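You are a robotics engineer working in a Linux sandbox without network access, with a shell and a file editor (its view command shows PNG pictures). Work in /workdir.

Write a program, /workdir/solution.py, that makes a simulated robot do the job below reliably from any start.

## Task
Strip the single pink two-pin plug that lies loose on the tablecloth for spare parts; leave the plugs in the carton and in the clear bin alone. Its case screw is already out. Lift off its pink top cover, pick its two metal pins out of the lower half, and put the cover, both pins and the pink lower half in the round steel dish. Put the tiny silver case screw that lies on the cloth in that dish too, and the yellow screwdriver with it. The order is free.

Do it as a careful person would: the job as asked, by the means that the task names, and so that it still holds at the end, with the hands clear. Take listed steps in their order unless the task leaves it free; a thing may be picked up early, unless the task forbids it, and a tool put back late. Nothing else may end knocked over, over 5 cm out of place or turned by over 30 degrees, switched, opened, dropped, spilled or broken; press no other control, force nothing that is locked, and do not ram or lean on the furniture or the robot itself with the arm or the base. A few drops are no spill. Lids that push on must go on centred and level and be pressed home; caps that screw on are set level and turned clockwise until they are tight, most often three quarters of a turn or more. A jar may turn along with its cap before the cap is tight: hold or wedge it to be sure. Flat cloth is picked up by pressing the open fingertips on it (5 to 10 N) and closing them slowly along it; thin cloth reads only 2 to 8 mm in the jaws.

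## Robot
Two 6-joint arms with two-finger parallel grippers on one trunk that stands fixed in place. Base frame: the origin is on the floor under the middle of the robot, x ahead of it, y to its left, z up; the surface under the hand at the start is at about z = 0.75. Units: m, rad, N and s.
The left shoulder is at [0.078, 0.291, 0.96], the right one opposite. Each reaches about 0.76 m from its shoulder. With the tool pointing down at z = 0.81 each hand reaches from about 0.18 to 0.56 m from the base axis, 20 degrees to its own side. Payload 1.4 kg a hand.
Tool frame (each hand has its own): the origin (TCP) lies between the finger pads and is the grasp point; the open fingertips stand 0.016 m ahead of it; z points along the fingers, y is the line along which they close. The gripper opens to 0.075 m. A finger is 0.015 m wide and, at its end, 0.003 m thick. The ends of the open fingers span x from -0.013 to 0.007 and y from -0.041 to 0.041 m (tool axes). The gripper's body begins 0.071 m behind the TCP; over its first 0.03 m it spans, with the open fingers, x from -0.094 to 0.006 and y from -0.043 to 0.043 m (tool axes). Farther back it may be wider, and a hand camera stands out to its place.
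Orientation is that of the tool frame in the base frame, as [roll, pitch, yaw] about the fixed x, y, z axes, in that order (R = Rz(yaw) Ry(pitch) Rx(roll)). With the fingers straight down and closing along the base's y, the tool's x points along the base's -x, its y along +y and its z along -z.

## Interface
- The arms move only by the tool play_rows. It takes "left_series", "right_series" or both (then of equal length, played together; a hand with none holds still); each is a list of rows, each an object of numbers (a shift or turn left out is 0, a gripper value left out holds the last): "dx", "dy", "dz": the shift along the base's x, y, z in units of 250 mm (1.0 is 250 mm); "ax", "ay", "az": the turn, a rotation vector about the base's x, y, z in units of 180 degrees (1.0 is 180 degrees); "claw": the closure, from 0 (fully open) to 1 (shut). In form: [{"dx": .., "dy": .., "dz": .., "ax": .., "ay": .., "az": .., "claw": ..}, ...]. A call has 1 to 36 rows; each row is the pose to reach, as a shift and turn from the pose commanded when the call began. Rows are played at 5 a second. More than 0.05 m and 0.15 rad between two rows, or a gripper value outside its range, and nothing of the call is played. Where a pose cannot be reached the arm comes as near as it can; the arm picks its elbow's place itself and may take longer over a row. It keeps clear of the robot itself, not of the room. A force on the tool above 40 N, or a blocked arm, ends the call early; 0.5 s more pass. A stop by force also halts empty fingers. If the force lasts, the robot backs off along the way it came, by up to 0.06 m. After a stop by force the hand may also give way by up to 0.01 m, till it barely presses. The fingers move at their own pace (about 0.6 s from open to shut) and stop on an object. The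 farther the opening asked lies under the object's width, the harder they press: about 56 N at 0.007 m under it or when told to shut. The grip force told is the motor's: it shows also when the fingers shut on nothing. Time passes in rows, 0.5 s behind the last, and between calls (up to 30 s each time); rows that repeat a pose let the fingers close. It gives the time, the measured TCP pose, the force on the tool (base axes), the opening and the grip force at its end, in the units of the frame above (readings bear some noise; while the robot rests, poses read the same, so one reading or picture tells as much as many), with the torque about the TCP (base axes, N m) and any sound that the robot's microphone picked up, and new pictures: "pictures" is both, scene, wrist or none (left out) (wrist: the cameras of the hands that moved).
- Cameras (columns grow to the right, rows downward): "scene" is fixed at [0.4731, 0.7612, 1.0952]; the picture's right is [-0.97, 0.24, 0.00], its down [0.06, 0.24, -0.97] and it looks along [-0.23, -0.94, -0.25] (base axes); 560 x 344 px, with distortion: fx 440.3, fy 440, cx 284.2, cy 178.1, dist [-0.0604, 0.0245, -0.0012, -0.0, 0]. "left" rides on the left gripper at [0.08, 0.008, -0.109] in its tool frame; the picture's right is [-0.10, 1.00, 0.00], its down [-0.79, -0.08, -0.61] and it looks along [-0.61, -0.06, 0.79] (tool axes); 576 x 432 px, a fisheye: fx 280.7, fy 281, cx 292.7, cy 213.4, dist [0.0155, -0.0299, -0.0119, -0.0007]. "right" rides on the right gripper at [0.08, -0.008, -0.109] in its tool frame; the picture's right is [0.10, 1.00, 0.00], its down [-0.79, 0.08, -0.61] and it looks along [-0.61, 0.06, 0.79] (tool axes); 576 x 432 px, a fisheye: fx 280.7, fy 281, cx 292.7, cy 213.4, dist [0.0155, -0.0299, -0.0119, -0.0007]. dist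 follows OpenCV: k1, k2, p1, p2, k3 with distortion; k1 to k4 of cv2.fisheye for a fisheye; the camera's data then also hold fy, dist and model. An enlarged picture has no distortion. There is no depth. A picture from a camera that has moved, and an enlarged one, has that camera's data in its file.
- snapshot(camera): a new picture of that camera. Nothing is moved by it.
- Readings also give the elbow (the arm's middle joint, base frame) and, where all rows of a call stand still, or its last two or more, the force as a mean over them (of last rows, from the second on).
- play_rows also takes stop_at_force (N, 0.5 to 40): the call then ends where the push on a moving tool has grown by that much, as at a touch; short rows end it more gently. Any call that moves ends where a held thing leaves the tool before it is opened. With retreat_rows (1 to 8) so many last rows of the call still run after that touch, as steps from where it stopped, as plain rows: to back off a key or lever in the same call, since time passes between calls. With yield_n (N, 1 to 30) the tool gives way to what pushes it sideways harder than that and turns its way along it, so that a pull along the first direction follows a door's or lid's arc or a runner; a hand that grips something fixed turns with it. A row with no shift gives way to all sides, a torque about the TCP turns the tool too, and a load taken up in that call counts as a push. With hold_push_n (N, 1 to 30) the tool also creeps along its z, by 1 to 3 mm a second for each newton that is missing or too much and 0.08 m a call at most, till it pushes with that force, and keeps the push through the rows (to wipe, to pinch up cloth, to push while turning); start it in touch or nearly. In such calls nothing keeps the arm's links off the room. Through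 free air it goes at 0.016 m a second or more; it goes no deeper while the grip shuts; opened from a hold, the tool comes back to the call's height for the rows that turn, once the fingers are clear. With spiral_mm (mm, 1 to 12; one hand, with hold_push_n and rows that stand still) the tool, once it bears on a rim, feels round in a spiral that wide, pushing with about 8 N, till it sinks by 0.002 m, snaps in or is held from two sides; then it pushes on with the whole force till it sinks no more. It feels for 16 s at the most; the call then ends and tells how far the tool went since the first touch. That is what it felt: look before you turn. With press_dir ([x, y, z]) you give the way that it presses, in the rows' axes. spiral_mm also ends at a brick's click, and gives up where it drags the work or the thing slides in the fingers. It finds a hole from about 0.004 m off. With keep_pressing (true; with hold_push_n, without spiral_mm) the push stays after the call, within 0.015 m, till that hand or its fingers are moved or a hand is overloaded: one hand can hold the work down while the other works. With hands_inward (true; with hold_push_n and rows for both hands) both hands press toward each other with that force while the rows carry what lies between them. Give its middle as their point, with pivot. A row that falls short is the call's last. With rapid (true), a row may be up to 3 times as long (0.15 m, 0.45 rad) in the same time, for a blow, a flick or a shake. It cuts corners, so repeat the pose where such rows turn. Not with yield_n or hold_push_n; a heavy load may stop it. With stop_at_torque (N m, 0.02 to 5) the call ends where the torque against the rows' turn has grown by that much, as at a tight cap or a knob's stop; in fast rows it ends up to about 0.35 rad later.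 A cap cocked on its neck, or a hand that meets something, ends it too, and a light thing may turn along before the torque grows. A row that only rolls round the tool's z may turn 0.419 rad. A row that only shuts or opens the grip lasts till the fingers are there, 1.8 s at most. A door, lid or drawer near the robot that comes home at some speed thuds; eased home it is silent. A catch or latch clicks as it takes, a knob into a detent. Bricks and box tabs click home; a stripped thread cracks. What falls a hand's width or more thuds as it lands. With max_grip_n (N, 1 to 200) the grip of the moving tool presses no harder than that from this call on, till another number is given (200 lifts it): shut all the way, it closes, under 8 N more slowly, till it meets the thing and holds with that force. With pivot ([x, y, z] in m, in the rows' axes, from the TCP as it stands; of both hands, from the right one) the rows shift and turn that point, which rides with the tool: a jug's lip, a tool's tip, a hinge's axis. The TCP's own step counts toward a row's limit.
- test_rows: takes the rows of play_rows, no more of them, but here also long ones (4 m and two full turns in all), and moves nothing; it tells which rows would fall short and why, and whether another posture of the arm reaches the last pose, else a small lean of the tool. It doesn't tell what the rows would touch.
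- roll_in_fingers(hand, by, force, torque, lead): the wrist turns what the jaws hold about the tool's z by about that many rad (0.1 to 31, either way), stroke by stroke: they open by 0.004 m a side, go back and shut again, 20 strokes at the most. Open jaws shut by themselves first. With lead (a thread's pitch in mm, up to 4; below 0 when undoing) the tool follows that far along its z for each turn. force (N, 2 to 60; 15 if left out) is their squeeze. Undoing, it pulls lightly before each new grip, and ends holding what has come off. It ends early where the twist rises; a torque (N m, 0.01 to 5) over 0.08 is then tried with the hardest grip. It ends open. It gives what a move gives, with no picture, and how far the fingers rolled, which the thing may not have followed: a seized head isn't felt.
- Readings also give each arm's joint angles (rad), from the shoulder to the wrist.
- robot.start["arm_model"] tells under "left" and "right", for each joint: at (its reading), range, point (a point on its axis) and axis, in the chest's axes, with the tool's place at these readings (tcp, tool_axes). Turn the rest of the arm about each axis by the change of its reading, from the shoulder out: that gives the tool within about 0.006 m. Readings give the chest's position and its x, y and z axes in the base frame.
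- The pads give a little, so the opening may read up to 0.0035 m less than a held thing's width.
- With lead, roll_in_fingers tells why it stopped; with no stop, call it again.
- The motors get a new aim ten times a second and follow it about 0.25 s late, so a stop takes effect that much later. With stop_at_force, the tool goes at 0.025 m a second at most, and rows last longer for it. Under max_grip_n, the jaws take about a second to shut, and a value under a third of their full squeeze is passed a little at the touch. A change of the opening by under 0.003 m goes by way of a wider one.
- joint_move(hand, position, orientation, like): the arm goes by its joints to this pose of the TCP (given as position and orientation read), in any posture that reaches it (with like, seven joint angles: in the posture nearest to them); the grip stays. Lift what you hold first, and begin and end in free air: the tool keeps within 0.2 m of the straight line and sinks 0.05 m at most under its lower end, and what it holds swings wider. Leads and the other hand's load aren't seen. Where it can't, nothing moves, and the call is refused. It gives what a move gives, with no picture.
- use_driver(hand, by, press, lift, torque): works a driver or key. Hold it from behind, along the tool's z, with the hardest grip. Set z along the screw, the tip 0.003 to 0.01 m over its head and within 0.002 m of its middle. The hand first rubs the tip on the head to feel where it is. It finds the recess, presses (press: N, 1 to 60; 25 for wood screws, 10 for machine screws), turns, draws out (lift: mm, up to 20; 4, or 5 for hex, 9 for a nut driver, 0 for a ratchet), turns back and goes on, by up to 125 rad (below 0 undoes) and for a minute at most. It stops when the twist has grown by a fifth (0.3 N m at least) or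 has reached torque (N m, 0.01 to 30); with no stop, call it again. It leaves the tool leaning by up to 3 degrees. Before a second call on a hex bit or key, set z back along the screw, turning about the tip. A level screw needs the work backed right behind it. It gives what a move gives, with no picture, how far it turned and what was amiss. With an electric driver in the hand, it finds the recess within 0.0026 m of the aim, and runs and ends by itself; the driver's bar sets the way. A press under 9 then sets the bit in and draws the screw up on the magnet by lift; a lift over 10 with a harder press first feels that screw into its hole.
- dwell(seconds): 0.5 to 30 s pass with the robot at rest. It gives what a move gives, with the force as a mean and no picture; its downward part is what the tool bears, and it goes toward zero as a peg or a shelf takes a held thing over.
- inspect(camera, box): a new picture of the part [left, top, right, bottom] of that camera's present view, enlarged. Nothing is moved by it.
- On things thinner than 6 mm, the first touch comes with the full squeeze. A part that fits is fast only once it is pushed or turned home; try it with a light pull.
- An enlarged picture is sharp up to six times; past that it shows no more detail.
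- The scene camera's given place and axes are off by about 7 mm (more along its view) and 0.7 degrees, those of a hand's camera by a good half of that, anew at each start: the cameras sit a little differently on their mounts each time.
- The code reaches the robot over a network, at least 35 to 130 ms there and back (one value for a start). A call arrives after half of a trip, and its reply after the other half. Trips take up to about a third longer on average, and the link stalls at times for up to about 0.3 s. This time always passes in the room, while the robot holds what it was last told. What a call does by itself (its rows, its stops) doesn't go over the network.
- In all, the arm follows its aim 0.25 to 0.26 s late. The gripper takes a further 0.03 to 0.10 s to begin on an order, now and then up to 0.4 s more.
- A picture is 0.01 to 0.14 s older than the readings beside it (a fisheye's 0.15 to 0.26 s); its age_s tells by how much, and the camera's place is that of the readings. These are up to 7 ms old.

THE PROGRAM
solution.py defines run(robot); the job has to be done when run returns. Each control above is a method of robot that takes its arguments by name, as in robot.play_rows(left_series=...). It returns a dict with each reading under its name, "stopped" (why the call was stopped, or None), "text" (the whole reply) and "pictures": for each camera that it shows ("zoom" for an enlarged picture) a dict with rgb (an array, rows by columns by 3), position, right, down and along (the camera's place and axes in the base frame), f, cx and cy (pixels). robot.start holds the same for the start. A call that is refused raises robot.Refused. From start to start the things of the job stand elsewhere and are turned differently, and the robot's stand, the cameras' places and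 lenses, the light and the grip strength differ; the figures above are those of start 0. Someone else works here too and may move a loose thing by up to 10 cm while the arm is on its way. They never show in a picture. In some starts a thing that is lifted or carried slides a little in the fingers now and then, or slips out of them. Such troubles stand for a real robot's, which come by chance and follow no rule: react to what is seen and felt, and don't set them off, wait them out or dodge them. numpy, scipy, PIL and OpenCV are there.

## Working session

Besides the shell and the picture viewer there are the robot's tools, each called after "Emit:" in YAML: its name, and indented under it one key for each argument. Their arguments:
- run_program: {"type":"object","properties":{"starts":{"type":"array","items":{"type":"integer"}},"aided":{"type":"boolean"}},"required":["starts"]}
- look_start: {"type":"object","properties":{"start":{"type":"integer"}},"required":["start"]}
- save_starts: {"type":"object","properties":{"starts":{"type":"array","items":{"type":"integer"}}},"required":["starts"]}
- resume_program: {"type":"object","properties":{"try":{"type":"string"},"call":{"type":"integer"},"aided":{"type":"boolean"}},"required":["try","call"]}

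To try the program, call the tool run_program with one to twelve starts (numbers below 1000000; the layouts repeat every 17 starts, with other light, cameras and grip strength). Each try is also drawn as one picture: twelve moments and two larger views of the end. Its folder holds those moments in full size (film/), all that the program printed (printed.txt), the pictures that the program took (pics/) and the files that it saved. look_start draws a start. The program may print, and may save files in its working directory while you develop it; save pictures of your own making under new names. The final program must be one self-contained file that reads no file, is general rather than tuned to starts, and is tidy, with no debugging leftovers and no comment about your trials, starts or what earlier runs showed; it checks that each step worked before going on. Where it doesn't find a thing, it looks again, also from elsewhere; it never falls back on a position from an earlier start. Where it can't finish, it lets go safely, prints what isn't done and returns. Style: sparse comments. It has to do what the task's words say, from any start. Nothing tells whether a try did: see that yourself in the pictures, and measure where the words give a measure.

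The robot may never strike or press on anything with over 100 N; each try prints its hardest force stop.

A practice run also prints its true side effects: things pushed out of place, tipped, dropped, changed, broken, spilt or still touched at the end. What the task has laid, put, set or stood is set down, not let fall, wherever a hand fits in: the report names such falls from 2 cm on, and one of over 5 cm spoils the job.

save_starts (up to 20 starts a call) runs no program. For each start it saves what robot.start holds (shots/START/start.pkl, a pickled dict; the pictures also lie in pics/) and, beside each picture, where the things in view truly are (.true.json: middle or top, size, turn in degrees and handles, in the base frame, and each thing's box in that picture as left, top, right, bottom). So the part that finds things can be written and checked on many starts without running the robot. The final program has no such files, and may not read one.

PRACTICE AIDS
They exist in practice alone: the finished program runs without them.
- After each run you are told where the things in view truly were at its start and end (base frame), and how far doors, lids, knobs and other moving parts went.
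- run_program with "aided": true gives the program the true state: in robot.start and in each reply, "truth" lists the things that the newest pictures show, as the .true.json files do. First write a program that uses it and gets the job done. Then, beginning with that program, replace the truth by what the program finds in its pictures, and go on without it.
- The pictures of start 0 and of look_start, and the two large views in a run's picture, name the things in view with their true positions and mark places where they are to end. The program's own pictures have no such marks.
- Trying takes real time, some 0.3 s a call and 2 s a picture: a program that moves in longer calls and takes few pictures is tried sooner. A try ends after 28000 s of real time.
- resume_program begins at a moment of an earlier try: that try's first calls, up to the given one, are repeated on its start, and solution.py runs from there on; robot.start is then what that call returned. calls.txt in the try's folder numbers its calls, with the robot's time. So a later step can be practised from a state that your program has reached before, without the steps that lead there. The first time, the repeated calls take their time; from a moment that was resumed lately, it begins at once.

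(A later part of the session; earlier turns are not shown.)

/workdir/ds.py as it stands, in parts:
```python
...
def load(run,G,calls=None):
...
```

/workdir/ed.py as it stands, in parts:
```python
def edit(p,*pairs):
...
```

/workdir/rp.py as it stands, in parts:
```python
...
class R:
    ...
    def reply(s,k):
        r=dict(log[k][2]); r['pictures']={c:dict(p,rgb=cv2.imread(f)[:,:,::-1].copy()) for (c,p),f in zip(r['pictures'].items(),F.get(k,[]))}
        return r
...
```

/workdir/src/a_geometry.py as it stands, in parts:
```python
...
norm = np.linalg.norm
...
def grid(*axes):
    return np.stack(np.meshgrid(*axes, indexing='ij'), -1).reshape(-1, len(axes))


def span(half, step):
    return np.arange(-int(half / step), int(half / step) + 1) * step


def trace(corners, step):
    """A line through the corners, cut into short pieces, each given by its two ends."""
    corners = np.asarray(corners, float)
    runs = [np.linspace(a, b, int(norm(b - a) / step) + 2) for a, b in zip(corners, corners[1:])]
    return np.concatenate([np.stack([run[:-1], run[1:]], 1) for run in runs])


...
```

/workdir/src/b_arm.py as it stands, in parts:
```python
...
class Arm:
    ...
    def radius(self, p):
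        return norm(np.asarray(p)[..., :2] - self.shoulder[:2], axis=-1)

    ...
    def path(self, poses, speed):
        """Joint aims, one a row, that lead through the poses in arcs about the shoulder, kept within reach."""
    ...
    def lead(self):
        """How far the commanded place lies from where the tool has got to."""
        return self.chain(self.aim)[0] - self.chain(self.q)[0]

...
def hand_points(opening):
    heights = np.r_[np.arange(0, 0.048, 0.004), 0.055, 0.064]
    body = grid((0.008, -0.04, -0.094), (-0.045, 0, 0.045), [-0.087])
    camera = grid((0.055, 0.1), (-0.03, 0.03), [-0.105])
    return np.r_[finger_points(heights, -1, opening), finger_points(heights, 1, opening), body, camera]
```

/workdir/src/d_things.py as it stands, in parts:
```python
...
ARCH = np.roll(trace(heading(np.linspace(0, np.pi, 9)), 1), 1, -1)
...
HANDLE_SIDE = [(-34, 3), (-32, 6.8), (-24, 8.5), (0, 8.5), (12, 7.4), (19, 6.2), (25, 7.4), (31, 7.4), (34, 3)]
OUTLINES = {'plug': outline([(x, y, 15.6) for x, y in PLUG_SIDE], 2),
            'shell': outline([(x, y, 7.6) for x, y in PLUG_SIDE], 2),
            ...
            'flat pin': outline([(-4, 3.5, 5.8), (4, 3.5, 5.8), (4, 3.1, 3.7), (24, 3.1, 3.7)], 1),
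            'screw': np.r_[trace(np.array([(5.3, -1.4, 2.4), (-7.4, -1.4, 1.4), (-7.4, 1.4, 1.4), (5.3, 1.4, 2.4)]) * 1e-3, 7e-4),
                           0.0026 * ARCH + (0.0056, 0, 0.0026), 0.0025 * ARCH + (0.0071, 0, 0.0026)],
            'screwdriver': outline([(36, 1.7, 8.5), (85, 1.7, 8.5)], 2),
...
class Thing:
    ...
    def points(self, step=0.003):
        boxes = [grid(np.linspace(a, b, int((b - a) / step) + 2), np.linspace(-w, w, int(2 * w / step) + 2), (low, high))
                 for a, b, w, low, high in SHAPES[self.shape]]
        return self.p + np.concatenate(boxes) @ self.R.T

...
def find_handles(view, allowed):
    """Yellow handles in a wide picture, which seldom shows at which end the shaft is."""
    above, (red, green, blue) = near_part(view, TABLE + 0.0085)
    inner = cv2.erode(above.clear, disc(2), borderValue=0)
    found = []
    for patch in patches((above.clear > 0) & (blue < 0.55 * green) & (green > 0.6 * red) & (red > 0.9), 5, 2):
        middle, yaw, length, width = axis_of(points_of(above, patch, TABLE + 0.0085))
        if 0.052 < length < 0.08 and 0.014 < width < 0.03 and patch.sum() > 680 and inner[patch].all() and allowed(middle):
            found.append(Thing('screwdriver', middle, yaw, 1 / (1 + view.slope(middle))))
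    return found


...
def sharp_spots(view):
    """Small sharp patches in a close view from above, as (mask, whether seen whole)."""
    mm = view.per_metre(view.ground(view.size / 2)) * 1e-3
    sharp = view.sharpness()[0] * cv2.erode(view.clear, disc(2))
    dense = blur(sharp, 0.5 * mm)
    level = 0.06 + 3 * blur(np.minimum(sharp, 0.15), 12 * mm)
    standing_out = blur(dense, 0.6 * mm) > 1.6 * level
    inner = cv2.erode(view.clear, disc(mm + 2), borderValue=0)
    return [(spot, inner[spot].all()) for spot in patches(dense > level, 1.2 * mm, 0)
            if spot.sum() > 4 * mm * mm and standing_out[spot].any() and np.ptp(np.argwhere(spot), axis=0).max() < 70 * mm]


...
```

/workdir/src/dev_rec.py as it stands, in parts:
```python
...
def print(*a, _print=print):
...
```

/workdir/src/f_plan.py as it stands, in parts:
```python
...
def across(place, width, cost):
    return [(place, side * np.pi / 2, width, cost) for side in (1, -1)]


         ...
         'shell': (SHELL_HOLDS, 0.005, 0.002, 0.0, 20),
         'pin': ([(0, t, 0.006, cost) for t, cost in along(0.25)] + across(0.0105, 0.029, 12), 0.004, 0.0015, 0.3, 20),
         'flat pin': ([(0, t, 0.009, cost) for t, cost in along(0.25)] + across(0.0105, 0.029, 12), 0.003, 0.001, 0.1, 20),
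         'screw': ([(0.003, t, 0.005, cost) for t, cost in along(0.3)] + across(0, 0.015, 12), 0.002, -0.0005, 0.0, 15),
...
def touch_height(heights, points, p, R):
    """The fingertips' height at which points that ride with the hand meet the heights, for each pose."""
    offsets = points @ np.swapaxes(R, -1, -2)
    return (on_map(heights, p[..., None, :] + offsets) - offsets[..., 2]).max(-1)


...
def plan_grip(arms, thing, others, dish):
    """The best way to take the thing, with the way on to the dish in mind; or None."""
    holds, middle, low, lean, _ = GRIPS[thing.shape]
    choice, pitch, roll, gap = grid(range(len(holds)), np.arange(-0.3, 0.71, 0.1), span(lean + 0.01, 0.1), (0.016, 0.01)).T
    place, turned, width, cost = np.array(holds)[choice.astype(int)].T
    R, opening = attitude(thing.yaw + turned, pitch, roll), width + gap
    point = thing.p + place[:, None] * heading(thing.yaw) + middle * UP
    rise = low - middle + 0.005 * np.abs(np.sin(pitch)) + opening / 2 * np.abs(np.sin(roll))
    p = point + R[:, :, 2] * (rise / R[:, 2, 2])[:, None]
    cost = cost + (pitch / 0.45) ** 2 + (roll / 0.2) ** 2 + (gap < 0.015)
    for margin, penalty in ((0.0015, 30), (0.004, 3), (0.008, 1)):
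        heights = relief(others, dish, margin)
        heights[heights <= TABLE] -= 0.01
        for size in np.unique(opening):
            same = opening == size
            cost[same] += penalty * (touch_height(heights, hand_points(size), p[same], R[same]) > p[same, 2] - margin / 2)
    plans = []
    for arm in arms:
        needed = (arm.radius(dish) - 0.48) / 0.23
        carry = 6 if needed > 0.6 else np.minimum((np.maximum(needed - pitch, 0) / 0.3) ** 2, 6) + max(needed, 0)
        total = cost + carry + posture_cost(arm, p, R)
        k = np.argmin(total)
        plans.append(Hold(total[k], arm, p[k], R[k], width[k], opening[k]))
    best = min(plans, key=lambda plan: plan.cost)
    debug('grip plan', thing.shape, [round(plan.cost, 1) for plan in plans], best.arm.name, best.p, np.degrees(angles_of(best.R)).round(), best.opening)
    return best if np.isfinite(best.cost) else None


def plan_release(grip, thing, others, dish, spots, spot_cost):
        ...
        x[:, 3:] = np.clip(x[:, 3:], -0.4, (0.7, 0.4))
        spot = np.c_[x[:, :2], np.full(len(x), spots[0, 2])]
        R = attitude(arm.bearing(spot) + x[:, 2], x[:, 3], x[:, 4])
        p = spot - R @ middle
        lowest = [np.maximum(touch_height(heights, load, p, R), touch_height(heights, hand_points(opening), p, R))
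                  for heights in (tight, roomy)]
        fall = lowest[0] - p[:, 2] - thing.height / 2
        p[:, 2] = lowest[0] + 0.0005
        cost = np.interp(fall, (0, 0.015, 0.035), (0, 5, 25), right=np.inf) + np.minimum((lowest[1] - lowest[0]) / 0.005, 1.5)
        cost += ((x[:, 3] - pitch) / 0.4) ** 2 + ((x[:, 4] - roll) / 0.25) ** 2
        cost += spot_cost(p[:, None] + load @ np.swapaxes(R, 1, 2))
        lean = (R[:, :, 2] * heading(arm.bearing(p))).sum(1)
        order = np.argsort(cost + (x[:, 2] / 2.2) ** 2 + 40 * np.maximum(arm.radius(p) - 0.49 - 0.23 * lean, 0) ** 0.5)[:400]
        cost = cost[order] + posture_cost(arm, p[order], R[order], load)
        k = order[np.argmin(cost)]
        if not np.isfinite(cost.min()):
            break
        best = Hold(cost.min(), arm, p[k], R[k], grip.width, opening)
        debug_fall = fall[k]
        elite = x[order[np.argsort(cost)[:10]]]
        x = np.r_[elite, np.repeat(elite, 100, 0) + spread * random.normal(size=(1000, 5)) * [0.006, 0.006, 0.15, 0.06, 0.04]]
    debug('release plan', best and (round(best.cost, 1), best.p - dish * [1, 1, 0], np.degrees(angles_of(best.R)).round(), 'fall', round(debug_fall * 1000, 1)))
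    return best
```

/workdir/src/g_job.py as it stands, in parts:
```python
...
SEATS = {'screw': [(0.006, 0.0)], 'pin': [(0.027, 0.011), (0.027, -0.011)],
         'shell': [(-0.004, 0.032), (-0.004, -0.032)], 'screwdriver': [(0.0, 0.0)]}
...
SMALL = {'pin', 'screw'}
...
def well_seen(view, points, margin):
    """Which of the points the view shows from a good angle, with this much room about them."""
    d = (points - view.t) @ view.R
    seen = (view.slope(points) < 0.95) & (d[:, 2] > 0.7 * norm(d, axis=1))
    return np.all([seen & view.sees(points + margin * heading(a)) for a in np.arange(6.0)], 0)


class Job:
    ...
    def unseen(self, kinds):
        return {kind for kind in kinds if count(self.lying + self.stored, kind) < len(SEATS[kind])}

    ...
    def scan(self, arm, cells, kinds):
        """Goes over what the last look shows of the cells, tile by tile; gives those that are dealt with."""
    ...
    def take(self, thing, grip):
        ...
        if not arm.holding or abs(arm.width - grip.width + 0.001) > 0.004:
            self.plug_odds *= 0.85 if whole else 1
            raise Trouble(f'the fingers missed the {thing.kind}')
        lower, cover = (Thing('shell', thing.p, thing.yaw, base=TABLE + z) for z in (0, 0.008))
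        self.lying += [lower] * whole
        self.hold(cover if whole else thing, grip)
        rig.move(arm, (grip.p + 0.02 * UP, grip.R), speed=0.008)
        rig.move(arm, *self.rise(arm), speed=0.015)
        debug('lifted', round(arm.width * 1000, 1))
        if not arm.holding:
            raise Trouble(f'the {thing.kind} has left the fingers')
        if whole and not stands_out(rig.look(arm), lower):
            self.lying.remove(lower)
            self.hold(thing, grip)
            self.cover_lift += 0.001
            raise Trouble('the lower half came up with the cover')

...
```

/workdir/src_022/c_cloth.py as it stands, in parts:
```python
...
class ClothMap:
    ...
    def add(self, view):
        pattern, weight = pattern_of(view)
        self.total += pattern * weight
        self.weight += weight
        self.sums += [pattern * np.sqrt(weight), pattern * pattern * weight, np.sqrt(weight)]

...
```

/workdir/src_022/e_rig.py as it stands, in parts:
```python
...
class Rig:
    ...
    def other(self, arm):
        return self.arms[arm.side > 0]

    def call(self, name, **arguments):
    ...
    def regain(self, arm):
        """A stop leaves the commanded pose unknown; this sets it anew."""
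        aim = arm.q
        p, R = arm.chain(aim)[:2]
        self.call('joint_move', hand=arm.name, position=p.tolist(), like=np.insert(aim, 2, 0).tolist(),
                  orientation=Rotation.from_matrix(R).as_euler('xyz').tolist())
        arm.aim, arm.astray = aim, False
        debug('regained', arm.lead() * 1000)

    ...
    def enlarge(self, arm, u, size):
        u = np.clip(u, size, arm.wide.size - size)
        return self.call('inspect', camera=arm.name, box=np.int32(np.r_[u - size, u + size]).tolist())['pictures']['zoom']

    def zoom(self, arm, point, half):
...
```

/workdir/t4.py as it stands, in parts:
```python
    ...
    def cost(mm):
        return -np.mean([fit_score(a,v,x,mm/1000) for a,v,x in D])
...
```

```bash
cd /workdir && sed -n 1215,1700p solution.py
```

```text
# find what lay hidden against other things.
ROUNDS = [(['screw', 'pin', 'shell'], [(0.15, 0.0), (0.3, 1.0)]), (list(SEATS), [(0.38, -1.0)]), (list(SEATS), [(0.2, 0.5)])]
MIDDLE = np.array([0.4, 0.0, TABLE])
FAULTS = (Trouble, ValueError, IndexError, cv2.error)


def count(things, kind):
    return sum((thing.kind == kind) * (1 + (thing.shape == 'plug')) for thing in things)


def well_seen(view, points, margin):
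    """Which of the points the view shows from a good angle, with this much room about them."""
    d = (points - view.t) @ view.R
    seen = (view.slope(points) < 0.95) & (d[:, 2] > 0.7 * norm(d, axis=1))
    return np.all([seen & view.sees(points + margin * heading(a)) for a in np.arange(6.0)], 0)


class Job:
    def __init__(self, robot):
        self.rig = Rig(robot)
        self.dish, self.dish_lost = MIDDLE, True
        self.lane, self.held, self.lost = 0.0, None, None
        self.lying, self.stored, self.failed, self.plugs = [], [], [], []
        self.leads = dict.fromkeys(SEATS, MIDDLE)
        self.plug_odds = 1.15
        self.cover_lift = 0.0

    def on_cloth(self, p):
        """Whether places are on the open cloth and in reach, not in the dish or in a box."""
        around = p[..., None, :] + grid(span(0.04, 0.01), span(0.04, 0.01), [0.0])
        from_dish = norm((p - self.dish)[..., :2], axis=-1)
        free = (on_map(self.rig.bare, around).mean(-1) > 0.4) | ((from_dish < 0.13) & (on_map(self.rig.table, p) > 0))
        return free & (from_dish > RIM_RADIUS) & (np.min([arm.radius(p) for arm in self.rig.arms], 0) < 0.67)

    def unseen(self, kinds):
        return {kind for kind in kinds if count(self.lying + self.stored, kind) < len(SEATS[kind])}

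    def known(self, thing):
        return [old for old in self.lying if old.kind == thing.kind and norm(old.p - thing.p) < 0.012]

    def note(self, thing):
        """Keeps the newest sightings, no more of them than there are such things."""
        self.lying = [old for old in self.lying if old not in self.known(thing)] + [thing]
        self.plugs += [thing] * (thing.shape == 'plug')
        while count(self.lying + self.stored, thing.kind) > len(SEATS[thing.kind]):
            self.lying.remove(next(old for old in self.lying if old.kind == thing.kind))

    def hide_known(self, view, base=TABLE):
        """Leaves only the free part of the cloth, or of the dish's floor, to be looked at."""
        if base == TABLE:
            view.hide(dish_points(self.dish))
        else:
            for radius, z in ((FLOOR_RADIUS - 0.002, FLOOR), (RIM_RADIUS - 0.006, RIM)):
                view.clear &= view.covered(self.dish + radius * CIRCLE[:, 0] + (z - TABLE) * UP)
        for thing in self.stored + [thing for thing in self.lying if thing.kind not in SMALL]:
            for points in thing.boxes(0.003):
                view.hide(points)
        return view

    def plausible(self, thing):
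        """False off the cloth, where tries keep failing, and for the screw-like nut from under the plug."""
        nut = thing.kind == 'screw' and any(norm(thing.p - plug.p) < 0.014 for plug in self.plugs)
        failures = sum(norm(thing.p - old.p) < 0.005 for old in self.failed)
        return self.on_cloth(thing.p) and failures < 3 and not nut

    # Moving about

    def rise(self, arm):
        p, R = arm.pose
        high = cruising(p, R, arm.load)
        return [(high, R)] if high[2] > p[2] + 0.006 else []

    def park(self, arm):
        rest = hand_pose(arm, *PARK)
        if norm(arm.pose[0] - rest[0]) > 0.03:
            self.rig.move(arm, *self.rise(arm), rest, speed=0.04)

    def travel(self, arm, p, R, dip=0.0):
        """Goes up and across to over the pose, and then down by the dip, with the other hand out of the way."""
        self.park(self.rig.other(arm))
        over = np.maximum(p, cruising(p, R, arm.load))
        self.rig.move(arm, *self.rise(arm), (over, R), (np.maximum(p, over - dip * UP), R))

    def look_over(self, point, twist=0.0):
        """Takes a picture from over the point; gives the arm that did, or None if neither gets there."""
        cluttered = point[0] > 0.3 and not on_map(self.rig.table, point + 0.07 * CIRCLE[:, 0]).all()
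        plan = plan_look(self.rig.arms, point, CRUISE + (0.07 if cluttered else 0.002), twist)
        if plan is None:
            return None
        arm, p, R = plan
        arm.opening = FULL_OPEN
        self.travel(arm, p, R)
        self.rig.extend_map(self.rig.look(arm))
        return arm

    # Finding things

    def follow_dish(self, views, around=None, reach=0.14):
        """Finds the dish anew in the pictures, near its last place or the given one; False if they do not show it."""
        dish = find_dish(views, self.dish if around is None else around, reach)
        if dish is not None:
            for thing in self.stored:
                thing.p = thing.p + dish - self.dish
            self.dish, self.dish_lost = dish, False
        return dish is not None

    def seek_dish(self):
        places = MIDDLE + grid(span(0.15, 0.14), span(0.46, 0.15), [0.0])
        for place in [self.dish, *places[np.argsort(norm(places - self.dish, axis=1))]]:
            arm = self.look_over(place)
            if arm is not None and self.follow_dish([arm.wide], place):
                return
        raise Trouble('the dish is not to be found')

    def large_guesses(self, view, kind):
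        return {'shell': find_shells, 'screwdriver': find_handles}[kind](view, self.on_cloth)

    def close_view(self, arm, guess):
        """What enlarged pictures show at the guessed thing's place; None stands for nothing."""
        def zoom(half, along=0.0):
            return self.rig.zoom(arm, guess.p + along * heading(guess.yaw) + 0.5 * guess.height * UP, half)

        if guess.kind in SMALL:
            return find_small(self.hide_known(zoom(0.04)))
        if guess.kind == 'shell':
            apart = any(other.shape == 'shell' and norm(other.p - guess.p) > 0.015 for other in self.lying + self.stored)
            return [fit_shell(zoom(0.045), guess, 0 if apart else self.plug_odds)]
        return [find_shaft(zoom(0.04, 0.06), guess) or find_shaft(zoom(0.04, -0.06), guess)]

    def confirm(self, arm, guess):
        """Notes what a close view shows of the guessed thing, and gives that."""
        seen = [thing for thing in self.close_view(arm, guess) if thing is not None and self.plausible(thing)]
        for thing in seen:
            self.note(thing)
        return seen

    def note_large(self, arm):
        """Takes in the large things that the last look shows in new places."""
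        for kind in ('shell', 'screwdriver'):
            if count(self.stored, kind) < len(SEATS[kind]):
                for guess in self.large_guesses(self.hide_known(arm.wide), kind):
                    if not self.known(guess) and arm.wide.slope(guess.p) < 1.2:
                        self.confirm(arm, guess)

    def scan(self, arm, cells, kinds):
        """Goes over what the last look shows of the cells, tile by tile; gives those that are dealt with."""
        todo, done, tried = well_seen(self.hide_known(arm.wide), cells, 0.012), np.zeros(len(cells), bool), []
        while todo.sum() > 3 and self.unseen(kinds):
            middle = cells[todo & (norm(cells - cells[todo][0], axis=1) < 0.11)].mean(0)
            tile = self.hide_known(self.rig.zoom(arm, middle, 0.1))
            seen = todo & well_seen(tile, cells, 0.012)
            for spot, whole in sharp_spots(tile):
                point, _, length, width = axis_of(points_of(tile, spot, TABLE + 0.005))
                new = all(thing.distance(point) > 0.006 for thing in self.lying + tried)
                if new and length < 0.045 and width < 0.03 and self.on_cloth(point) and self.unseen(kinds):
                    tried.append(Thing('upright screw', point, 0.0))
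                    if not self.confirm(arm, tried[-1]) and not whole:
                        seen &= norm(cells - point, axis=1) > 0.025
            done |= seen
            todo &= ~seen & (norm(cells - middle, axis=1) > 0.04) & (norm(cells - cells[todo][0], axis=1) > 0.01)
        return done

    def search(self, kinds, around, reach, twist=0.0):
        """Looks over the cloth, from the given point outwards, till the things of these kinds are found."""
        cells = grid(np.arange(0.12, 0.75, 0.015), span(0.7, 0.015), [TABLE])
        distance = norm((cells - around)[:, :2], axis=1)
        cells = cells[np.argsort(distance)[:(distance < reach).sum()]]
        while self.unseen(kinds):
            keep = self.on_cloth(cells) & (norm(cells - self.dish, axis=1) > RIM_RADIUS + 0.015)
            for thing in self.lying:
                keep &= thing.distance(cells) > 0.018
            cells = cells[keep]
            if not len(cells):
                break
            near = norm(cells - cells[0], axis=1)
            arm, done = self.look_over((cells[near < 0.09].mean(0) + cells[0]) / 2, twist), near < 0.03
            if arm is not None:
                self.note_large(arm)
                done |= self.scan(arm, cells, kinds) if self.unseen(kinds) & SMALL else well_seen(arm.wide, cells, 0.035)
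            cells = cells[~done]
            if not len(cells):
                break

    def search_dish(self, kind):
        """Looks in the dish for a thing of this kind that was not set down there; True if there is one."""
        for twist in (0.0, 1.3, -1.3):
            arm = self.look_over(self.dish, twist)
            if arm is not None and self.follow_dish([arm.wide]):
                view = self.hide_known(self.rig.zoom(arm, self.dish + (FLOOR - TABLE) * UP, 0.07), FLOOR)
                thing = find_in_dish(view, IN_DISH[kind])
                if thing is not None:
                    print(f'the {kind} was found in the dish')
                    self.stored.append(thing)
                    return True
        return False

    def seek_lost(self):
        """Looks for a thing that has got away from the fingers."""
        kind, self.lost = self.lost, None
        if norm((self.leads[kind] - self.dish)[:2]) > RIM_RADIUS + 0.04 or not self.search_dish(kind):
            self.search([kind], self.leads[kind], 0.13)

    def find(self, kind, searches):
        """A thing of this kind that is still to be put in the dish, or None."""
        for reach, twist in searches:
            if not count(self.lying, kind):
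                self.search([kind], self.leads[kind], reach, twist)
        return next((thing for thing in self.lying[::-1] if thing.kind == kind), None)

    # Handling things

    def others(self, thing):
        return [other for other in self.lying + self.stored if other is not thing]

    def plan_take(self, thing):
        grip = plan_grip(self.rig.arms, thing, self.others(thing), self.dish)
        if grip is None:
            raise Trouble(f'the {thing.kind} is out of reach')
        return grip

    def see_again(self, arm, thing):
        """The thing as the last look shows it, or as it shows from other sides if it is hidden in that."""
        self.lying.remove(thing)
        sure = LEAST_SCORE[thing.kind] + 0.04 * (thing.kind in SMALL)
        for twist in (0.0, 1.3, -1.3, None):
            self.follow_dish([arm.wide])
            self.note_large(arm)
            seen = self.known(thing) or [new for new in self.confirm(arm, thing) if new.kind == thing.kind]
            seen = [new for new in seen if new in self.lying and new.score > sure]
            if seen:
                return min(seen, key=lambda new: norm(new.p - thing.p))
            if twist is None or self.hide_known(arm.wide).sees(thing.boxes(0.003)[0]).all():
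                self.leads[thing.kind] = thing.p
                raise Trouble(f'the {thing.kind} is not where it was')
            arm = self.look_over(thing.p, twist) or arm

    def approach(self, thing):
        """Hovers over the thing till a picture bears the plan out."""
        for _ in range(4):
            grip = self.plan_take(thing)
            grip.arm.opening = FULL_OPEN
            self.travel(grip.arm, grip.p, grip.R)
            self.rig.look(grip.arm)
            before, thing = thing, self.see_again(grip.arm, thing)
            if norm(thing.p - before.p) < 0.015:
                return thing, self.plan_take(thing)
        raise Trouble(f'there is no steady view of the {thing.kind}')

    def take(self, thing, grip):
        arm, rig = grip.arm, self.rig
        whole = thing.shape == 'plug'
        p, R = grip.p + whole * self.cover_lift * UP, grip.R
        arm.opening = grip.opening
        self.travel(arm, p, R)
        rig.move(arm, (p + 0.02 * UP, R), (p + 0.008 * UP, R), speed=0.012)
        rig.look(arm)
        rig.move(arm, (p + 0.002 * UP, R), speed=0.004)
        self.lying.remove(thing)
        self.lost, self.leads[thing.kind] = thing.kind, thing.p
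        jump = 0.0
        for _ in range(3):
            if arm.opening == 0:
                rig.grip(arm, grip.opening)
            if not rig.settle(arm, p - 0.7 * jump * UP, 0.0007 if whole or thing.kind in SMALL else 0.001):
                arm.astray = True
                raise Trouble(f'the fingers do not get to the {thing.kind}')
            before = arm.pose[0]
            rig.grip(arm, 0.0, max_grip_n=GRIPS[thing.shape][-1])
            grip.p, grip.R = arm.pose
            jump = grip.p[2] - before[2]
            if not whole or abs(grip.p[2] - p[2]) < 0.0014:
                break
        if not arm.holding or abs(arm.width - grip.width + 0.001) > 0.004:
            self.plug_odds *= 0.85 if whole else 1
            raise Trouble(f'the fingers missed the {thing.kind}')
        lower, cover = (Thing('shell', thing.p, thing.yaw, base=TABLE + z) for z in (0, 0.008))
        self.lying += [lower] * whole
        self.hold(cover if whole else thing, grip)
        rig.move(arm, (grip.p + 0.02 * UP, grip.R), speed=0.008)
        rig.move(arm, *self.rise(arm), speed=0.015)
        if not arm.holding:
            raise Trouble(f'the {thing.kind} has left the fingers')
        if whole and not stands_out(rig.look(arm), lower):
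            self.lying.remove(lower)
            self.hold(thing, grip)
            self.cover_lift += 0.001
            raise Trouble('the lower half came up with the cover')

    def hold(self, thing, grip):
        grip.arm.load, self.held, self.lost = (thing.points(0.006) - grip.p) @ grip.R, (thing, grip), None

    def plan_into_dish(self, thing, grip):
        """The best way to set the held thing in the dish; None if the other arm had better take it over."""
        seats = self.dish + np.c_[SEATS[thing.kind], np.zeros(len(SEATS[thing.kind]))] @ turn(-self.lane * UP)
        for other in self.stored:
            if other.kind == thing.kind:
                seats = np.delete(seats, np.argmin(other.distance(seats)), 0)
        spots = grid(span(0.038, 0.002), span(0.038, 0.002), [FLOOR - TABLE])

        def spot_cost(points):
            middle = (points.min(1) + points.max(1))[:, :2] / 2
            cost = norm(middle[:, None] - seats[:, :2], axis=2).min(1) / 0.012
            cost += np.maximum(norm(middle - self.dish[:2], axis=1) - 0.034, 0) / 0.001
            in_lane = np.maximum(0.016 - np.abs((points - self.dish) @ heading(self.lane + np.pi / 2)).min(1), 0)
            return cost + (thing.kind == 'shell') * in_lane / 0.005

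        spots = self.dish + spots[norm(spots[:, :2], axis=1) < 0.038]
        place = plan_release(grip, thing, self.lying + self.stored, self.dish, spots, spot_cost)
        nearer = self.rig.other(grip.arm).radius(self.dish) < grip.arm.radius(self.dish) - 0.03
        return None if place is None or (place.cost > 13 and nearer) else place

    def choose_lane(self):
        """Keeps the line free along which the screwdriver is likely to be laid in the dish."""
        self.lane = self.nearer_arm().bearing(self.dish)
        for thing in [thing for thing in self.lying if thing.kind == 'screwdriver']:
            grip = plan_grip(self.rig.arms, thing, self.others(thing), self.dish)
            place = grip and self.plan_into_dish(thing, grip)
            if place is not None:
                self.lane = thing.carried(grip, place.p, place.R, FLOOR).yaw

    def nearer_arm(self):
        return min(self.rig.arms, key=lambda arm: arm.radius(self.dish))

    def plan_onto_cloth(self, thing, grip, taker):
        """A place on the bare cloth from which the taker can well pick the thing up."""
        free = cv2.erode(self.rig.bare, disc(0.02 / CELL)) & (relief(self.lying, self.dish, 0.035) <= TABLE)
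        spots = grid(np.arange(0.2, 0.55, 0.004), span(0.45, 0.004), [TABLE])
        spots = spots[(on_map(free, spots) > 0) & (taker.radius(spots) < 0.54) & (grip.arm.radius(spots) < 0.6)]

        def spot_cost(points):
            crowded = 5 * (on_map(free, points) == 0).mean(1) + 20 * (on_map(self.rig.table, points) == 0).any(1)
            held = points[:, :len(points[0]) // 2].mean(1)
            awkward = np.maximum(taker.radius(held) - 0.42, 0) / 0.04 + np.maximum(0.32 - held[:, 0], 0) / 0.03
            return crowded + awkward + norm(held - thing.p, axis=1) / 0.2

        return plan_release(grip, thing, self.lying + self.stored, self.dish, spots, spot_cost) if len(spots) else None

    def set_down(self, place, base):
        """Lowers the held thing from over the place and lets it go; gives it as it then lies."""
        (thing, grip), arm, rig = self.held, place.arm, self.rig
        rig.move(arm, (place.p + 0.012 * UP, place.R), speed=0.012)
        rig.move(arm, (place.p + 0.003 * UP, place.R), speed=0.005)
        rig.settle(arm, place.p, 0.0012)
        if not arm.holding:
            raise Trouble(f'the {thing.kind} has left the fingers')
        p, R = arm.pose
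        left = thing.carried(grip, p, R, base)
        (self.stored if base == FLOOR else self.lying).append(left)
        arm.load = self.held = None
        rig.grip(arm, arm.width + 0.009)
        rig.move(arm, (p + 0.015 * UP, R), speed=0.008)
        rig.move(arm, *self.rise(arm), speed=0.02)
        return left

    def set_on_cloth(self, taker):
        thing, grip = self.held
        for _ in range(3):
            dish, place = self.dish, self.plan_onto_cloth(thing, grip, taker) or grip
            self.travel(grip.arm, place.p, place.R)
            self.follow_dish([self.rig.look(grip.arm)])
            if norm(self.dish - dish) < 0.01:
                break
        self.set_down(place, TABLE)

    def deliver(self):
        """Sets the held thing in the dish, or where the other arm can reach it."""
        thing, grip = self.held
        arm, rig = grip.arm, self.rig
        for _ in range(4):
            dish, place = self.dish, self.plan_into_dish(thing, grip)
            if place is None:
                return self.set_on_cloth(self.nearer_arm())
            self.travel(arm, place.p, place.R, dip=0.024)
            if not self.follow_dish([rig.look(arm)]):
                self.travel(arm, arm.pose[0] + 0.07 * UP - 0.04 * heading(arm.bearing(dish)), place.R)
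                if not self.follow_dish([rig.look(arm)]):
                    self.dish_lost = True
                    break
            elif norm(self.dish - dish) < 0.004:
                place.p = place.p + self.dish - dish
                return self.check_stored(arm, self.set_down(place, FLOOR))
        raise Trouble('the dish is not where it was')

    def check_stored(self, arm, thing):
        self.follow_dish([self.rig.look(arm)])
        if not lies_there(self.rig.zoom(arm, thing.p + 0.004 * UP, 0.04), thing, self.stored[:-1]):
            self.lost, self.leads[thing.kind] = thing.kind, self.stored.pop().p
            raise Trouble(f'the {thing.kind} is not to be seen in the dish')

    def recover(self):
        """Gets the hands empty and up; what they still hold is set down first."""
        rig = self.rig
        for arm in rig.arms:
            if arm.load is not None and not arm.holding:
                self.lost = self.held[0].kind
                self.leads[self.lost] = arm.pose[0]
                arm.load = self.held = None
            if arm.opening == 0 and arm.load is None:
                rig.grip(arm, max(arm.width, 0) + 0.012)
            rig.move(arm, *self.rise(arm), speed=0.015)
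            if arm.astray:
                rig.regain(arm)
        if self.held is not None:
            self.set_on_cloth(self.held[1].arm)

    def put_away(self, kind, searches):
        self.failed = []
        for _ in range(3 * len(SEATS[kind]) + 3):
            thing = None
            try:
                self.recover()
                if self.dish_lost:
                    self.seek_dish()
                if self.lost is not None:
                    self.seek_lost()
                thing = self.find(kind, searches)
                if thing is not None:
                    self.take(*self.approach(thing))
                    self.deliver()
                elif not self.unseen([kind]) or not self.search_dish(kind):
                    return
            except FAULTS as fault:
                print(fault)
                self.failed += [thing] * (thing is not None)

    def get_bearings(self):
        """Maps the cloth and finds the dish and the things."""
        rig = self.rig
        if rig.table is None:
            rig.survey(SURVEY)
        if self.dish_lost and not self.follow_dish(rig.views[:8], reach=0.45):
            self.seek_dish()
        for kind in ('screwdriver', 'shell'):
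            guesses = [guess for view in rig.views for guess in self.large_guesses(view, kind)]
            if guesses:
                self.leads[kind] = max(guesses, key=lambda guess: guess.score).p
            self.find(kind, [(0.3, 0.0), (0.8, 1.0)])
        places = {thing.kind: thing.p for thing in self.lying}
        self.leads.update(dict.fromkeys(SMALL, places.get('shell', MIDDLE)))
        self.search(SMALL, self.leads['pin'], 0.3)
        self.choose_lane()

    def withdraw(self):
        for arm in self.rig.arms:
            self.park(arm)

    def let_go(self):
        """The last resort: lowers what is still held straight down and opens the hand."""
        grip = self.held[1]
        p, R = grip.arm.pose
        heights = relief(self.lying + self.stored, self.dish, 0.005)
        p[2] = touch_height(heights, np.r_[grip.arm.load, hand_points(grip.opening)], p, R)
        self.set_down(Hold(0, grip.arm, p, R, grip.width, grip.opening), TABLE)

    def attempt(self, *steps):
        for _ in range(3):
            try:
                for step in steps:
                    step()
                return True
            except FAULTS as fault:
                print(fault)
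        return False

    def do(self):
        if self.attempt(self.recover, self.get_bearings):
            for kinds, searches in ROUNDS:
                for kind in kinds:
                    self.put_away(kind, searches)
        if not self.attempt(self.recover, self.withdraw) and self.held is not None:
            self.attempt(self.let_go)
            self.attempt(self.recover, self.withdraw)

    def report(self):
        missing = [name for kind, names in NAMES.items() for name in names[count(self.stored, kind):]]
        return 'Not seen in the dish: ' + ', '.join(missing) if missing else 'Everything is in the dish.'


def run(robot):
    job = Job(robot)
    job.do()
    print(job.report())
```

```bash
cd /workdir && cat ed.py && grep -n "\.force" src/*.py && cat > /tmp/tidy.py <<'EOF'
import sys; sys.path.insert(0,'/workdir')
from ed import edit
edit('d_things.py',
("""OUTLINES = {'plug':""", """SHANK = np.array([(5.3, -1.4, 2.4), (-7.4, -1.4, 1.4), (-7.4, 1.4, 1.4), (5.3, 1.4, 2.4)]) * 1e-3
OUTLINES = {'plug':"""),
("""np.r_[trace(np.array([(5.3, -1.4, 2.4), (-7.4, -1.4, 1.4), (-7.4, 1.4, 1.4), (5.3, 1.4, 2.4)]) * 1e-3, 7e-4),
                           0.0026 * ARCH + (0.0056, 0, 0.0026), 0.0025 * ARCH + (0.0071, 0, 0.0026)],""",
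"""np.r_[trace(SHANK, 7e-4), 0.0026 * ARCH + (0.0056, 0, 0.0026),
                           0.0025 * ARCH + (0.0071, 0, 0.0026)],"""),
("""np.linspace(-w, w, int(2 * w / step) + 2), (low, high))
                 for a,""", """np.linspace(-w, w, int(2 * w / step) + 2),
                      (low, high)) for a,"""),
("""        if 0.052 < length < 0.08 and 0.014 < width < 0.03 and patch.sum() > 680 and inner[patch].all() and allowed(middle):
""", """        handle_sized = 0.052 < length < 0.08 and 0.014 < width < 0.03 and patch.sum() > 680
        if handle_sized and inner[patch].all() and allowed(middle):
"""),
("""standing_out[spot].any() and np.ptp(np.argwhere(spot), axis=0).max() < 70 * mm]""",
"""standing_out[spot].any()
            and np.ptp(np.argwhere(spot), axis=0).max() < 70 * mm]"""))
edit('e_rig.py',
("""        return self.call('inspect', camera=arm.name, box=np.int32(np.r_[u - size, u + size]).tolist())['pictures']['zoom']
""", """        box = np.int32(np.r_[u - size, u + size]).tolist()
        return self.call('inspect', camera=arm.name, box=box)['pictures']['zoom']
"""))
edit('f_plan.py',
("""across(0.0105, 0.029, 12), 0.003, 0.001, 0.1, 20),""", """across(0.0105, 0.029, 12),
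                      0.003, 0.001, 0.1, 20),"""),
("""    choice, pitch, roll, gap = grid(range(len(holds)), np.arange(-0.3, 0.71, 0.1), span(lean + 0.01, 0.1), (0.016, 0.01)).T
""", """    choice, pitch, roll, gap = grid(range(len(holds)), np.arange(-0.3, 0.71, 0.1), span(lean + 0.01, 0.1),
                                    (0.016, 0.01)).T
"""),
("""            cost[same] += penalty * (touch_height(heights, hand_points(size), p[same], R[same]) > p[same, 2] - margin / 2)
""", """            touch = touch_height(heights, hand_points(size), p[same], R[same])
            cost[same] += penalty * (touch > p[same, 2] - margin / 2)
"""),
("""right=np.inf) + np.minimum((lowest[1] - lowest[0]) / 0.005, 1.5)
""", """right=np.inf)
        cost += np.minimum((lowest[1] - lowest[0]) / 0.005, 1.5)
"""),
("""        order = np.argsort(cost + (x[:, 2] / 2.2) ** 2 + 40 * np.maximum(arm.radius(p) - 0.49 - 0.23 * lean, 0) ** 0.5)[:400]
""", """        too_far = np.maximum(arm.radius(p) - 0.49 - 0.23 * lean, 0)
        order = np.argsort(cost + (x[:, 2] / 2.2) ** 2 + 40 * too_far ** 0.5)[:400]
"""),
("""        x = np.r_[elite, np.repeat(elite, 100, 0) + spread * random.normal(size=(1000, 5)) * [0.006, 0.006, 0.15, 0.06, 0.04]]
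""", """        scatter = spread * random.normal(size=(1000, 5)) * [0.006, 0.006, 0.15, 0.06, 0.04]
        x = np.r_[elite, np.repeat(elite, 100, 0) + scatter]
"""))
edit('g_job.py',
("""(0.3, 1.0)]), (list(SEATS), [(0.38, -1.0)]), (list""", """(0.3, 1.0)]),
          (list(SEATS), [(0.38, -1.0)]), (list"""),
("""            apart = any(other.shape == 'shell' and norm(other.p - guess.p) > 0.015 for other in self.lying + self.stored)
""", """            apart = any(old.shape == 'shell' and norm(old.p - guess.p) > 0.015 for old in self.lying + self.stored)
"""),
("""                done |= self.scan(arm, cells, kinds) if self.unseen(kinds) & SMALL else well_seen(arm.wide, cells, 0.035)
""", """                small = self.unseen(kinds) & SMALL
                done |= self.scan(arm, cells, kinds) if small else well_seen(arm.wide, cells, 0.035)
"""))
EOF
cp -r src src_026 && python3 /tmp/tidy.py; grep -n "force" src/*.py
```

```text
def edit(p,*pairs):
    p='/workdir/src/'+p; s=open(p).read()
    for a,b in pairs:
        if isinstance(a,tuple):
            i=s.index(a[0]); j=s.index(a[1],i) if a[1] else len(s); s=s[:i]+b+s[j:]
        else:
            assert s.count(a)==1,(p,s.count(a),a); s=s.replace(a,b)
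    open(p,'w').write(s)
src/b_arm.py:50:        self.force = np.array(reply.get(self.name + '_mean force', reply[self.name + '_force']))
src/e_rig.py:85:        debug('settled', tries, (arm.pose[0] - p) * 1000, arm.lead() * 1000, arm.force)
src/g_job.py:283:            debug('closed', round(arm.width * 1000, 1), 'off', (grip.p - p) * 1000, arm.force)
src/g_job.py:358:        debug('letting go', round(arm.width * 1000, 1), arm.force)
src/b_arm.py:50:        self.force = np.array(reply.get(self.name + '_mean force', reply[self.name + '_force']))
src/e_rig.py:85:        debug('settled', tries, (arm.pose[0] - p) * 1000, arm.lead() * 1000, arm.force)
src/g_job.py:285:            debug('closed', round(arm.width * 1000, 1), 'off', (grip.p - p) * 1000, arm.force)
src/g_job.py:360:        debug('letting go', round(arm.width * 1000, 1), arm.force)
```

```bash
cd /workdir && ls shots | head -40 && python3 - <<'EOF'
import json,glob,numpy as np
for d in sorted(glob.glob('/workdir/shots/*'),key=lambda s:int(s.split('/')[-1])):
    T={}
    for f in glob.glob(d+'/pics/*.true.json'):
        j=json.load(open(f))
        things=j if isinstance(j,list) else j.get('things',j)
        for t in things:
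            n=t.get('name')
            p=t.get('middle') or t.get('top')
            T.setdefault(n,set()).add(tuple(np.round(p,3)))
    print(d.split('/')[-1],{k:[tuple(map(float,x)) for x in v] for k,v in T.items() if k in('plug pin','plug cover')})
EOF
```

```text
0
1
10
11
12
13
14
15
16
2
3
4
5
6
7
8
9Traceback (most recent call last):
  File "<stdin>", line 10, in <module>
    return _wrapfunc(a, 'round', decimals=decimals, out=out)
    return _wrapit(obj, method, *args, **kwds)
    result = getattr(arr, method)(*args, **kwds)
TypeError: unsupported operand type(s) for *: 'NoneType' and 'float'
```

```bash
cd /workdir && ls shots/0/pics && head -c 1500 shots/0/pics/*scene*.true.json; echo
```

```text
000_left.json
000_left.png
000_left.true.json
000_right.json
000_right.png
000_right.true.json
000_scene.json
000_scene.png
000_scene.true.json
{"time_s": 0.0, "things": [{"name": "plug cover", "centre": [0.449, 0.014, 0.762], "size": [0.028, 0.043, 0.008], "yaw": -90.0, "tilt": 0, "foot_top_z": [0.758, 0.766], "box": [180, 255, 204, 267]}, {"name": "parts dish", "top": [0.418, -0.151, 0.764], "size": [0.094, 0.094], "yaw": -167.0}, {"name": "plug pin", "centre": [0.564, -0.075, 0.754], "size": [0.006, 0.029, 0.009], "yaw": 134.0, "tilt": 7, "foot_top_z": [0.747, 0.76], "box": [123, 247, 136, 256]}, {"name": "plug pin", "centre": [0.52, 0.038, 0.754], "size": [0.006, 0.029, 0.009], "yaw": -160.0, "tilt": 7, "foot_top_z": [0.747, 0.76], "box": [148, 270, 156, 280]}, {"name": "upper-row plug", "centre": [0.449, 0.014, 0.754], "size": [0.028, 0.043, 0.008], "yaw": -90.0, "tilt": 0, "foot_top_z": [0.75, 0.758], "box": [180, 264, 205, 271]}, {"name": "yellow screwdriver", "centre": [0.398, 0.188, 0.759], "size": [0.141, 0.017, 0.017], "yaw": -155.0, "tilt": 0, "foot_top_z":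 [0.75, 0.767], "box": [187, 293, 272, 331]}, {"name": "steel parts dish", "centre": [0.418, -0.151, 0.771], "size": [0.15, 0.146, 0.042], "yaw": -167.0, "tilt": 0, "foot_top_z": [0.75, 0.792], "box": [166, 204, 237, 240]}, {"name": "remote control", "centre": [0.579, 0.42, 0.761], "size": [0.044, 0.188, 0.022], "yaw": -92.0, "tilt": 0, "foot_top_z": [0.75, 0.772]}]}
```

```bash
cd /workdir && python3 - <<'EOF'
from ed import edit
edit('b_arm.py',("        self.force = np.array(reply.get(self.name + '_mean force', reply[self.name + '_force']))\n",""))
edit('e_rig.py',(", arm.lead() * 1000, arm.force)",", arm.lead() * 1000)"))
edit('g_job.py',("* 1000, arm.force)","* 1000)"),("round(arm.width * 1000, 1), arm.force)","round(arm.width * 1000, 1))"))
EOF
python3 final.py; python3 -c "import solution"; grep -n "#" solution.py; awk 'BEGIN{b=0} /^$/{b++; if(b>2) print NR": 3+ blanks"; next} {b=0}' solution.py
```

```text
unused: set()
undefined: set()
unused in place_view {'self'}
unused in rise {'self'}
unused in attempt {'self'}
1708 lines
204:# Error model: joint offsets, sag per N m, turn and shift of the shoulder and of the camera's mount.
210:# A finger's height above its end, front, back and thickness; and its outline as the hand's camera sees it.
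587:        # A smaller map has smaller misses; that must not count as a better fit.
617:# Boxes (from x, to x, half width, bottom, top) about the place where a thing is gripped.
618:# A shell is the cover or the lower half by itself.
888:# Poses of the left hand (x, y, z, yaw, pitch); the right hand's are mirrored.
1073:# The soft arms may hang two centimetres under their aim while they travel.
1077:# For each shape: the ways to hold it (place along it, turn, width, cost), the height of the pads' middle
1078:# and of the fingertips over its base, the most that the fingers may lean sideways, and the squeeze.
1215:# What goes in the dish, in order: the places for each kind, along and across the screwdriver's lane.
1223:# The kinds to put away, and the searches (reach, twist of the hand) for what is lacking. Later rounds
1224:# find what lay hidden against other things.
1290:    # Moving about
1320:    # Finding things
1435:    # Handling things
```

```bash
cd /workdir && cp solution.py final_026.py && python3 -c "
import random
random.seed(5)
for L in range(17):
    n=random.randrange(10000,990000); n+= (L-n)%17; print(L,n,end='; ')
"; free -m
```

```text
0 663170; 1 277866; 2 787833; 3 385954; 4 843833; 5 733997; 6 892404; 7 785849; 8 693710; 9 977135; 10 565787; 11 40420; 12 891169; 13 498249; 14 823664; 15 271165; 16 690505;                total        used        free      shared  buff/cache   available
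Mem:            3987         414        3480          13         368        3572
Swap:              0           0           0
```

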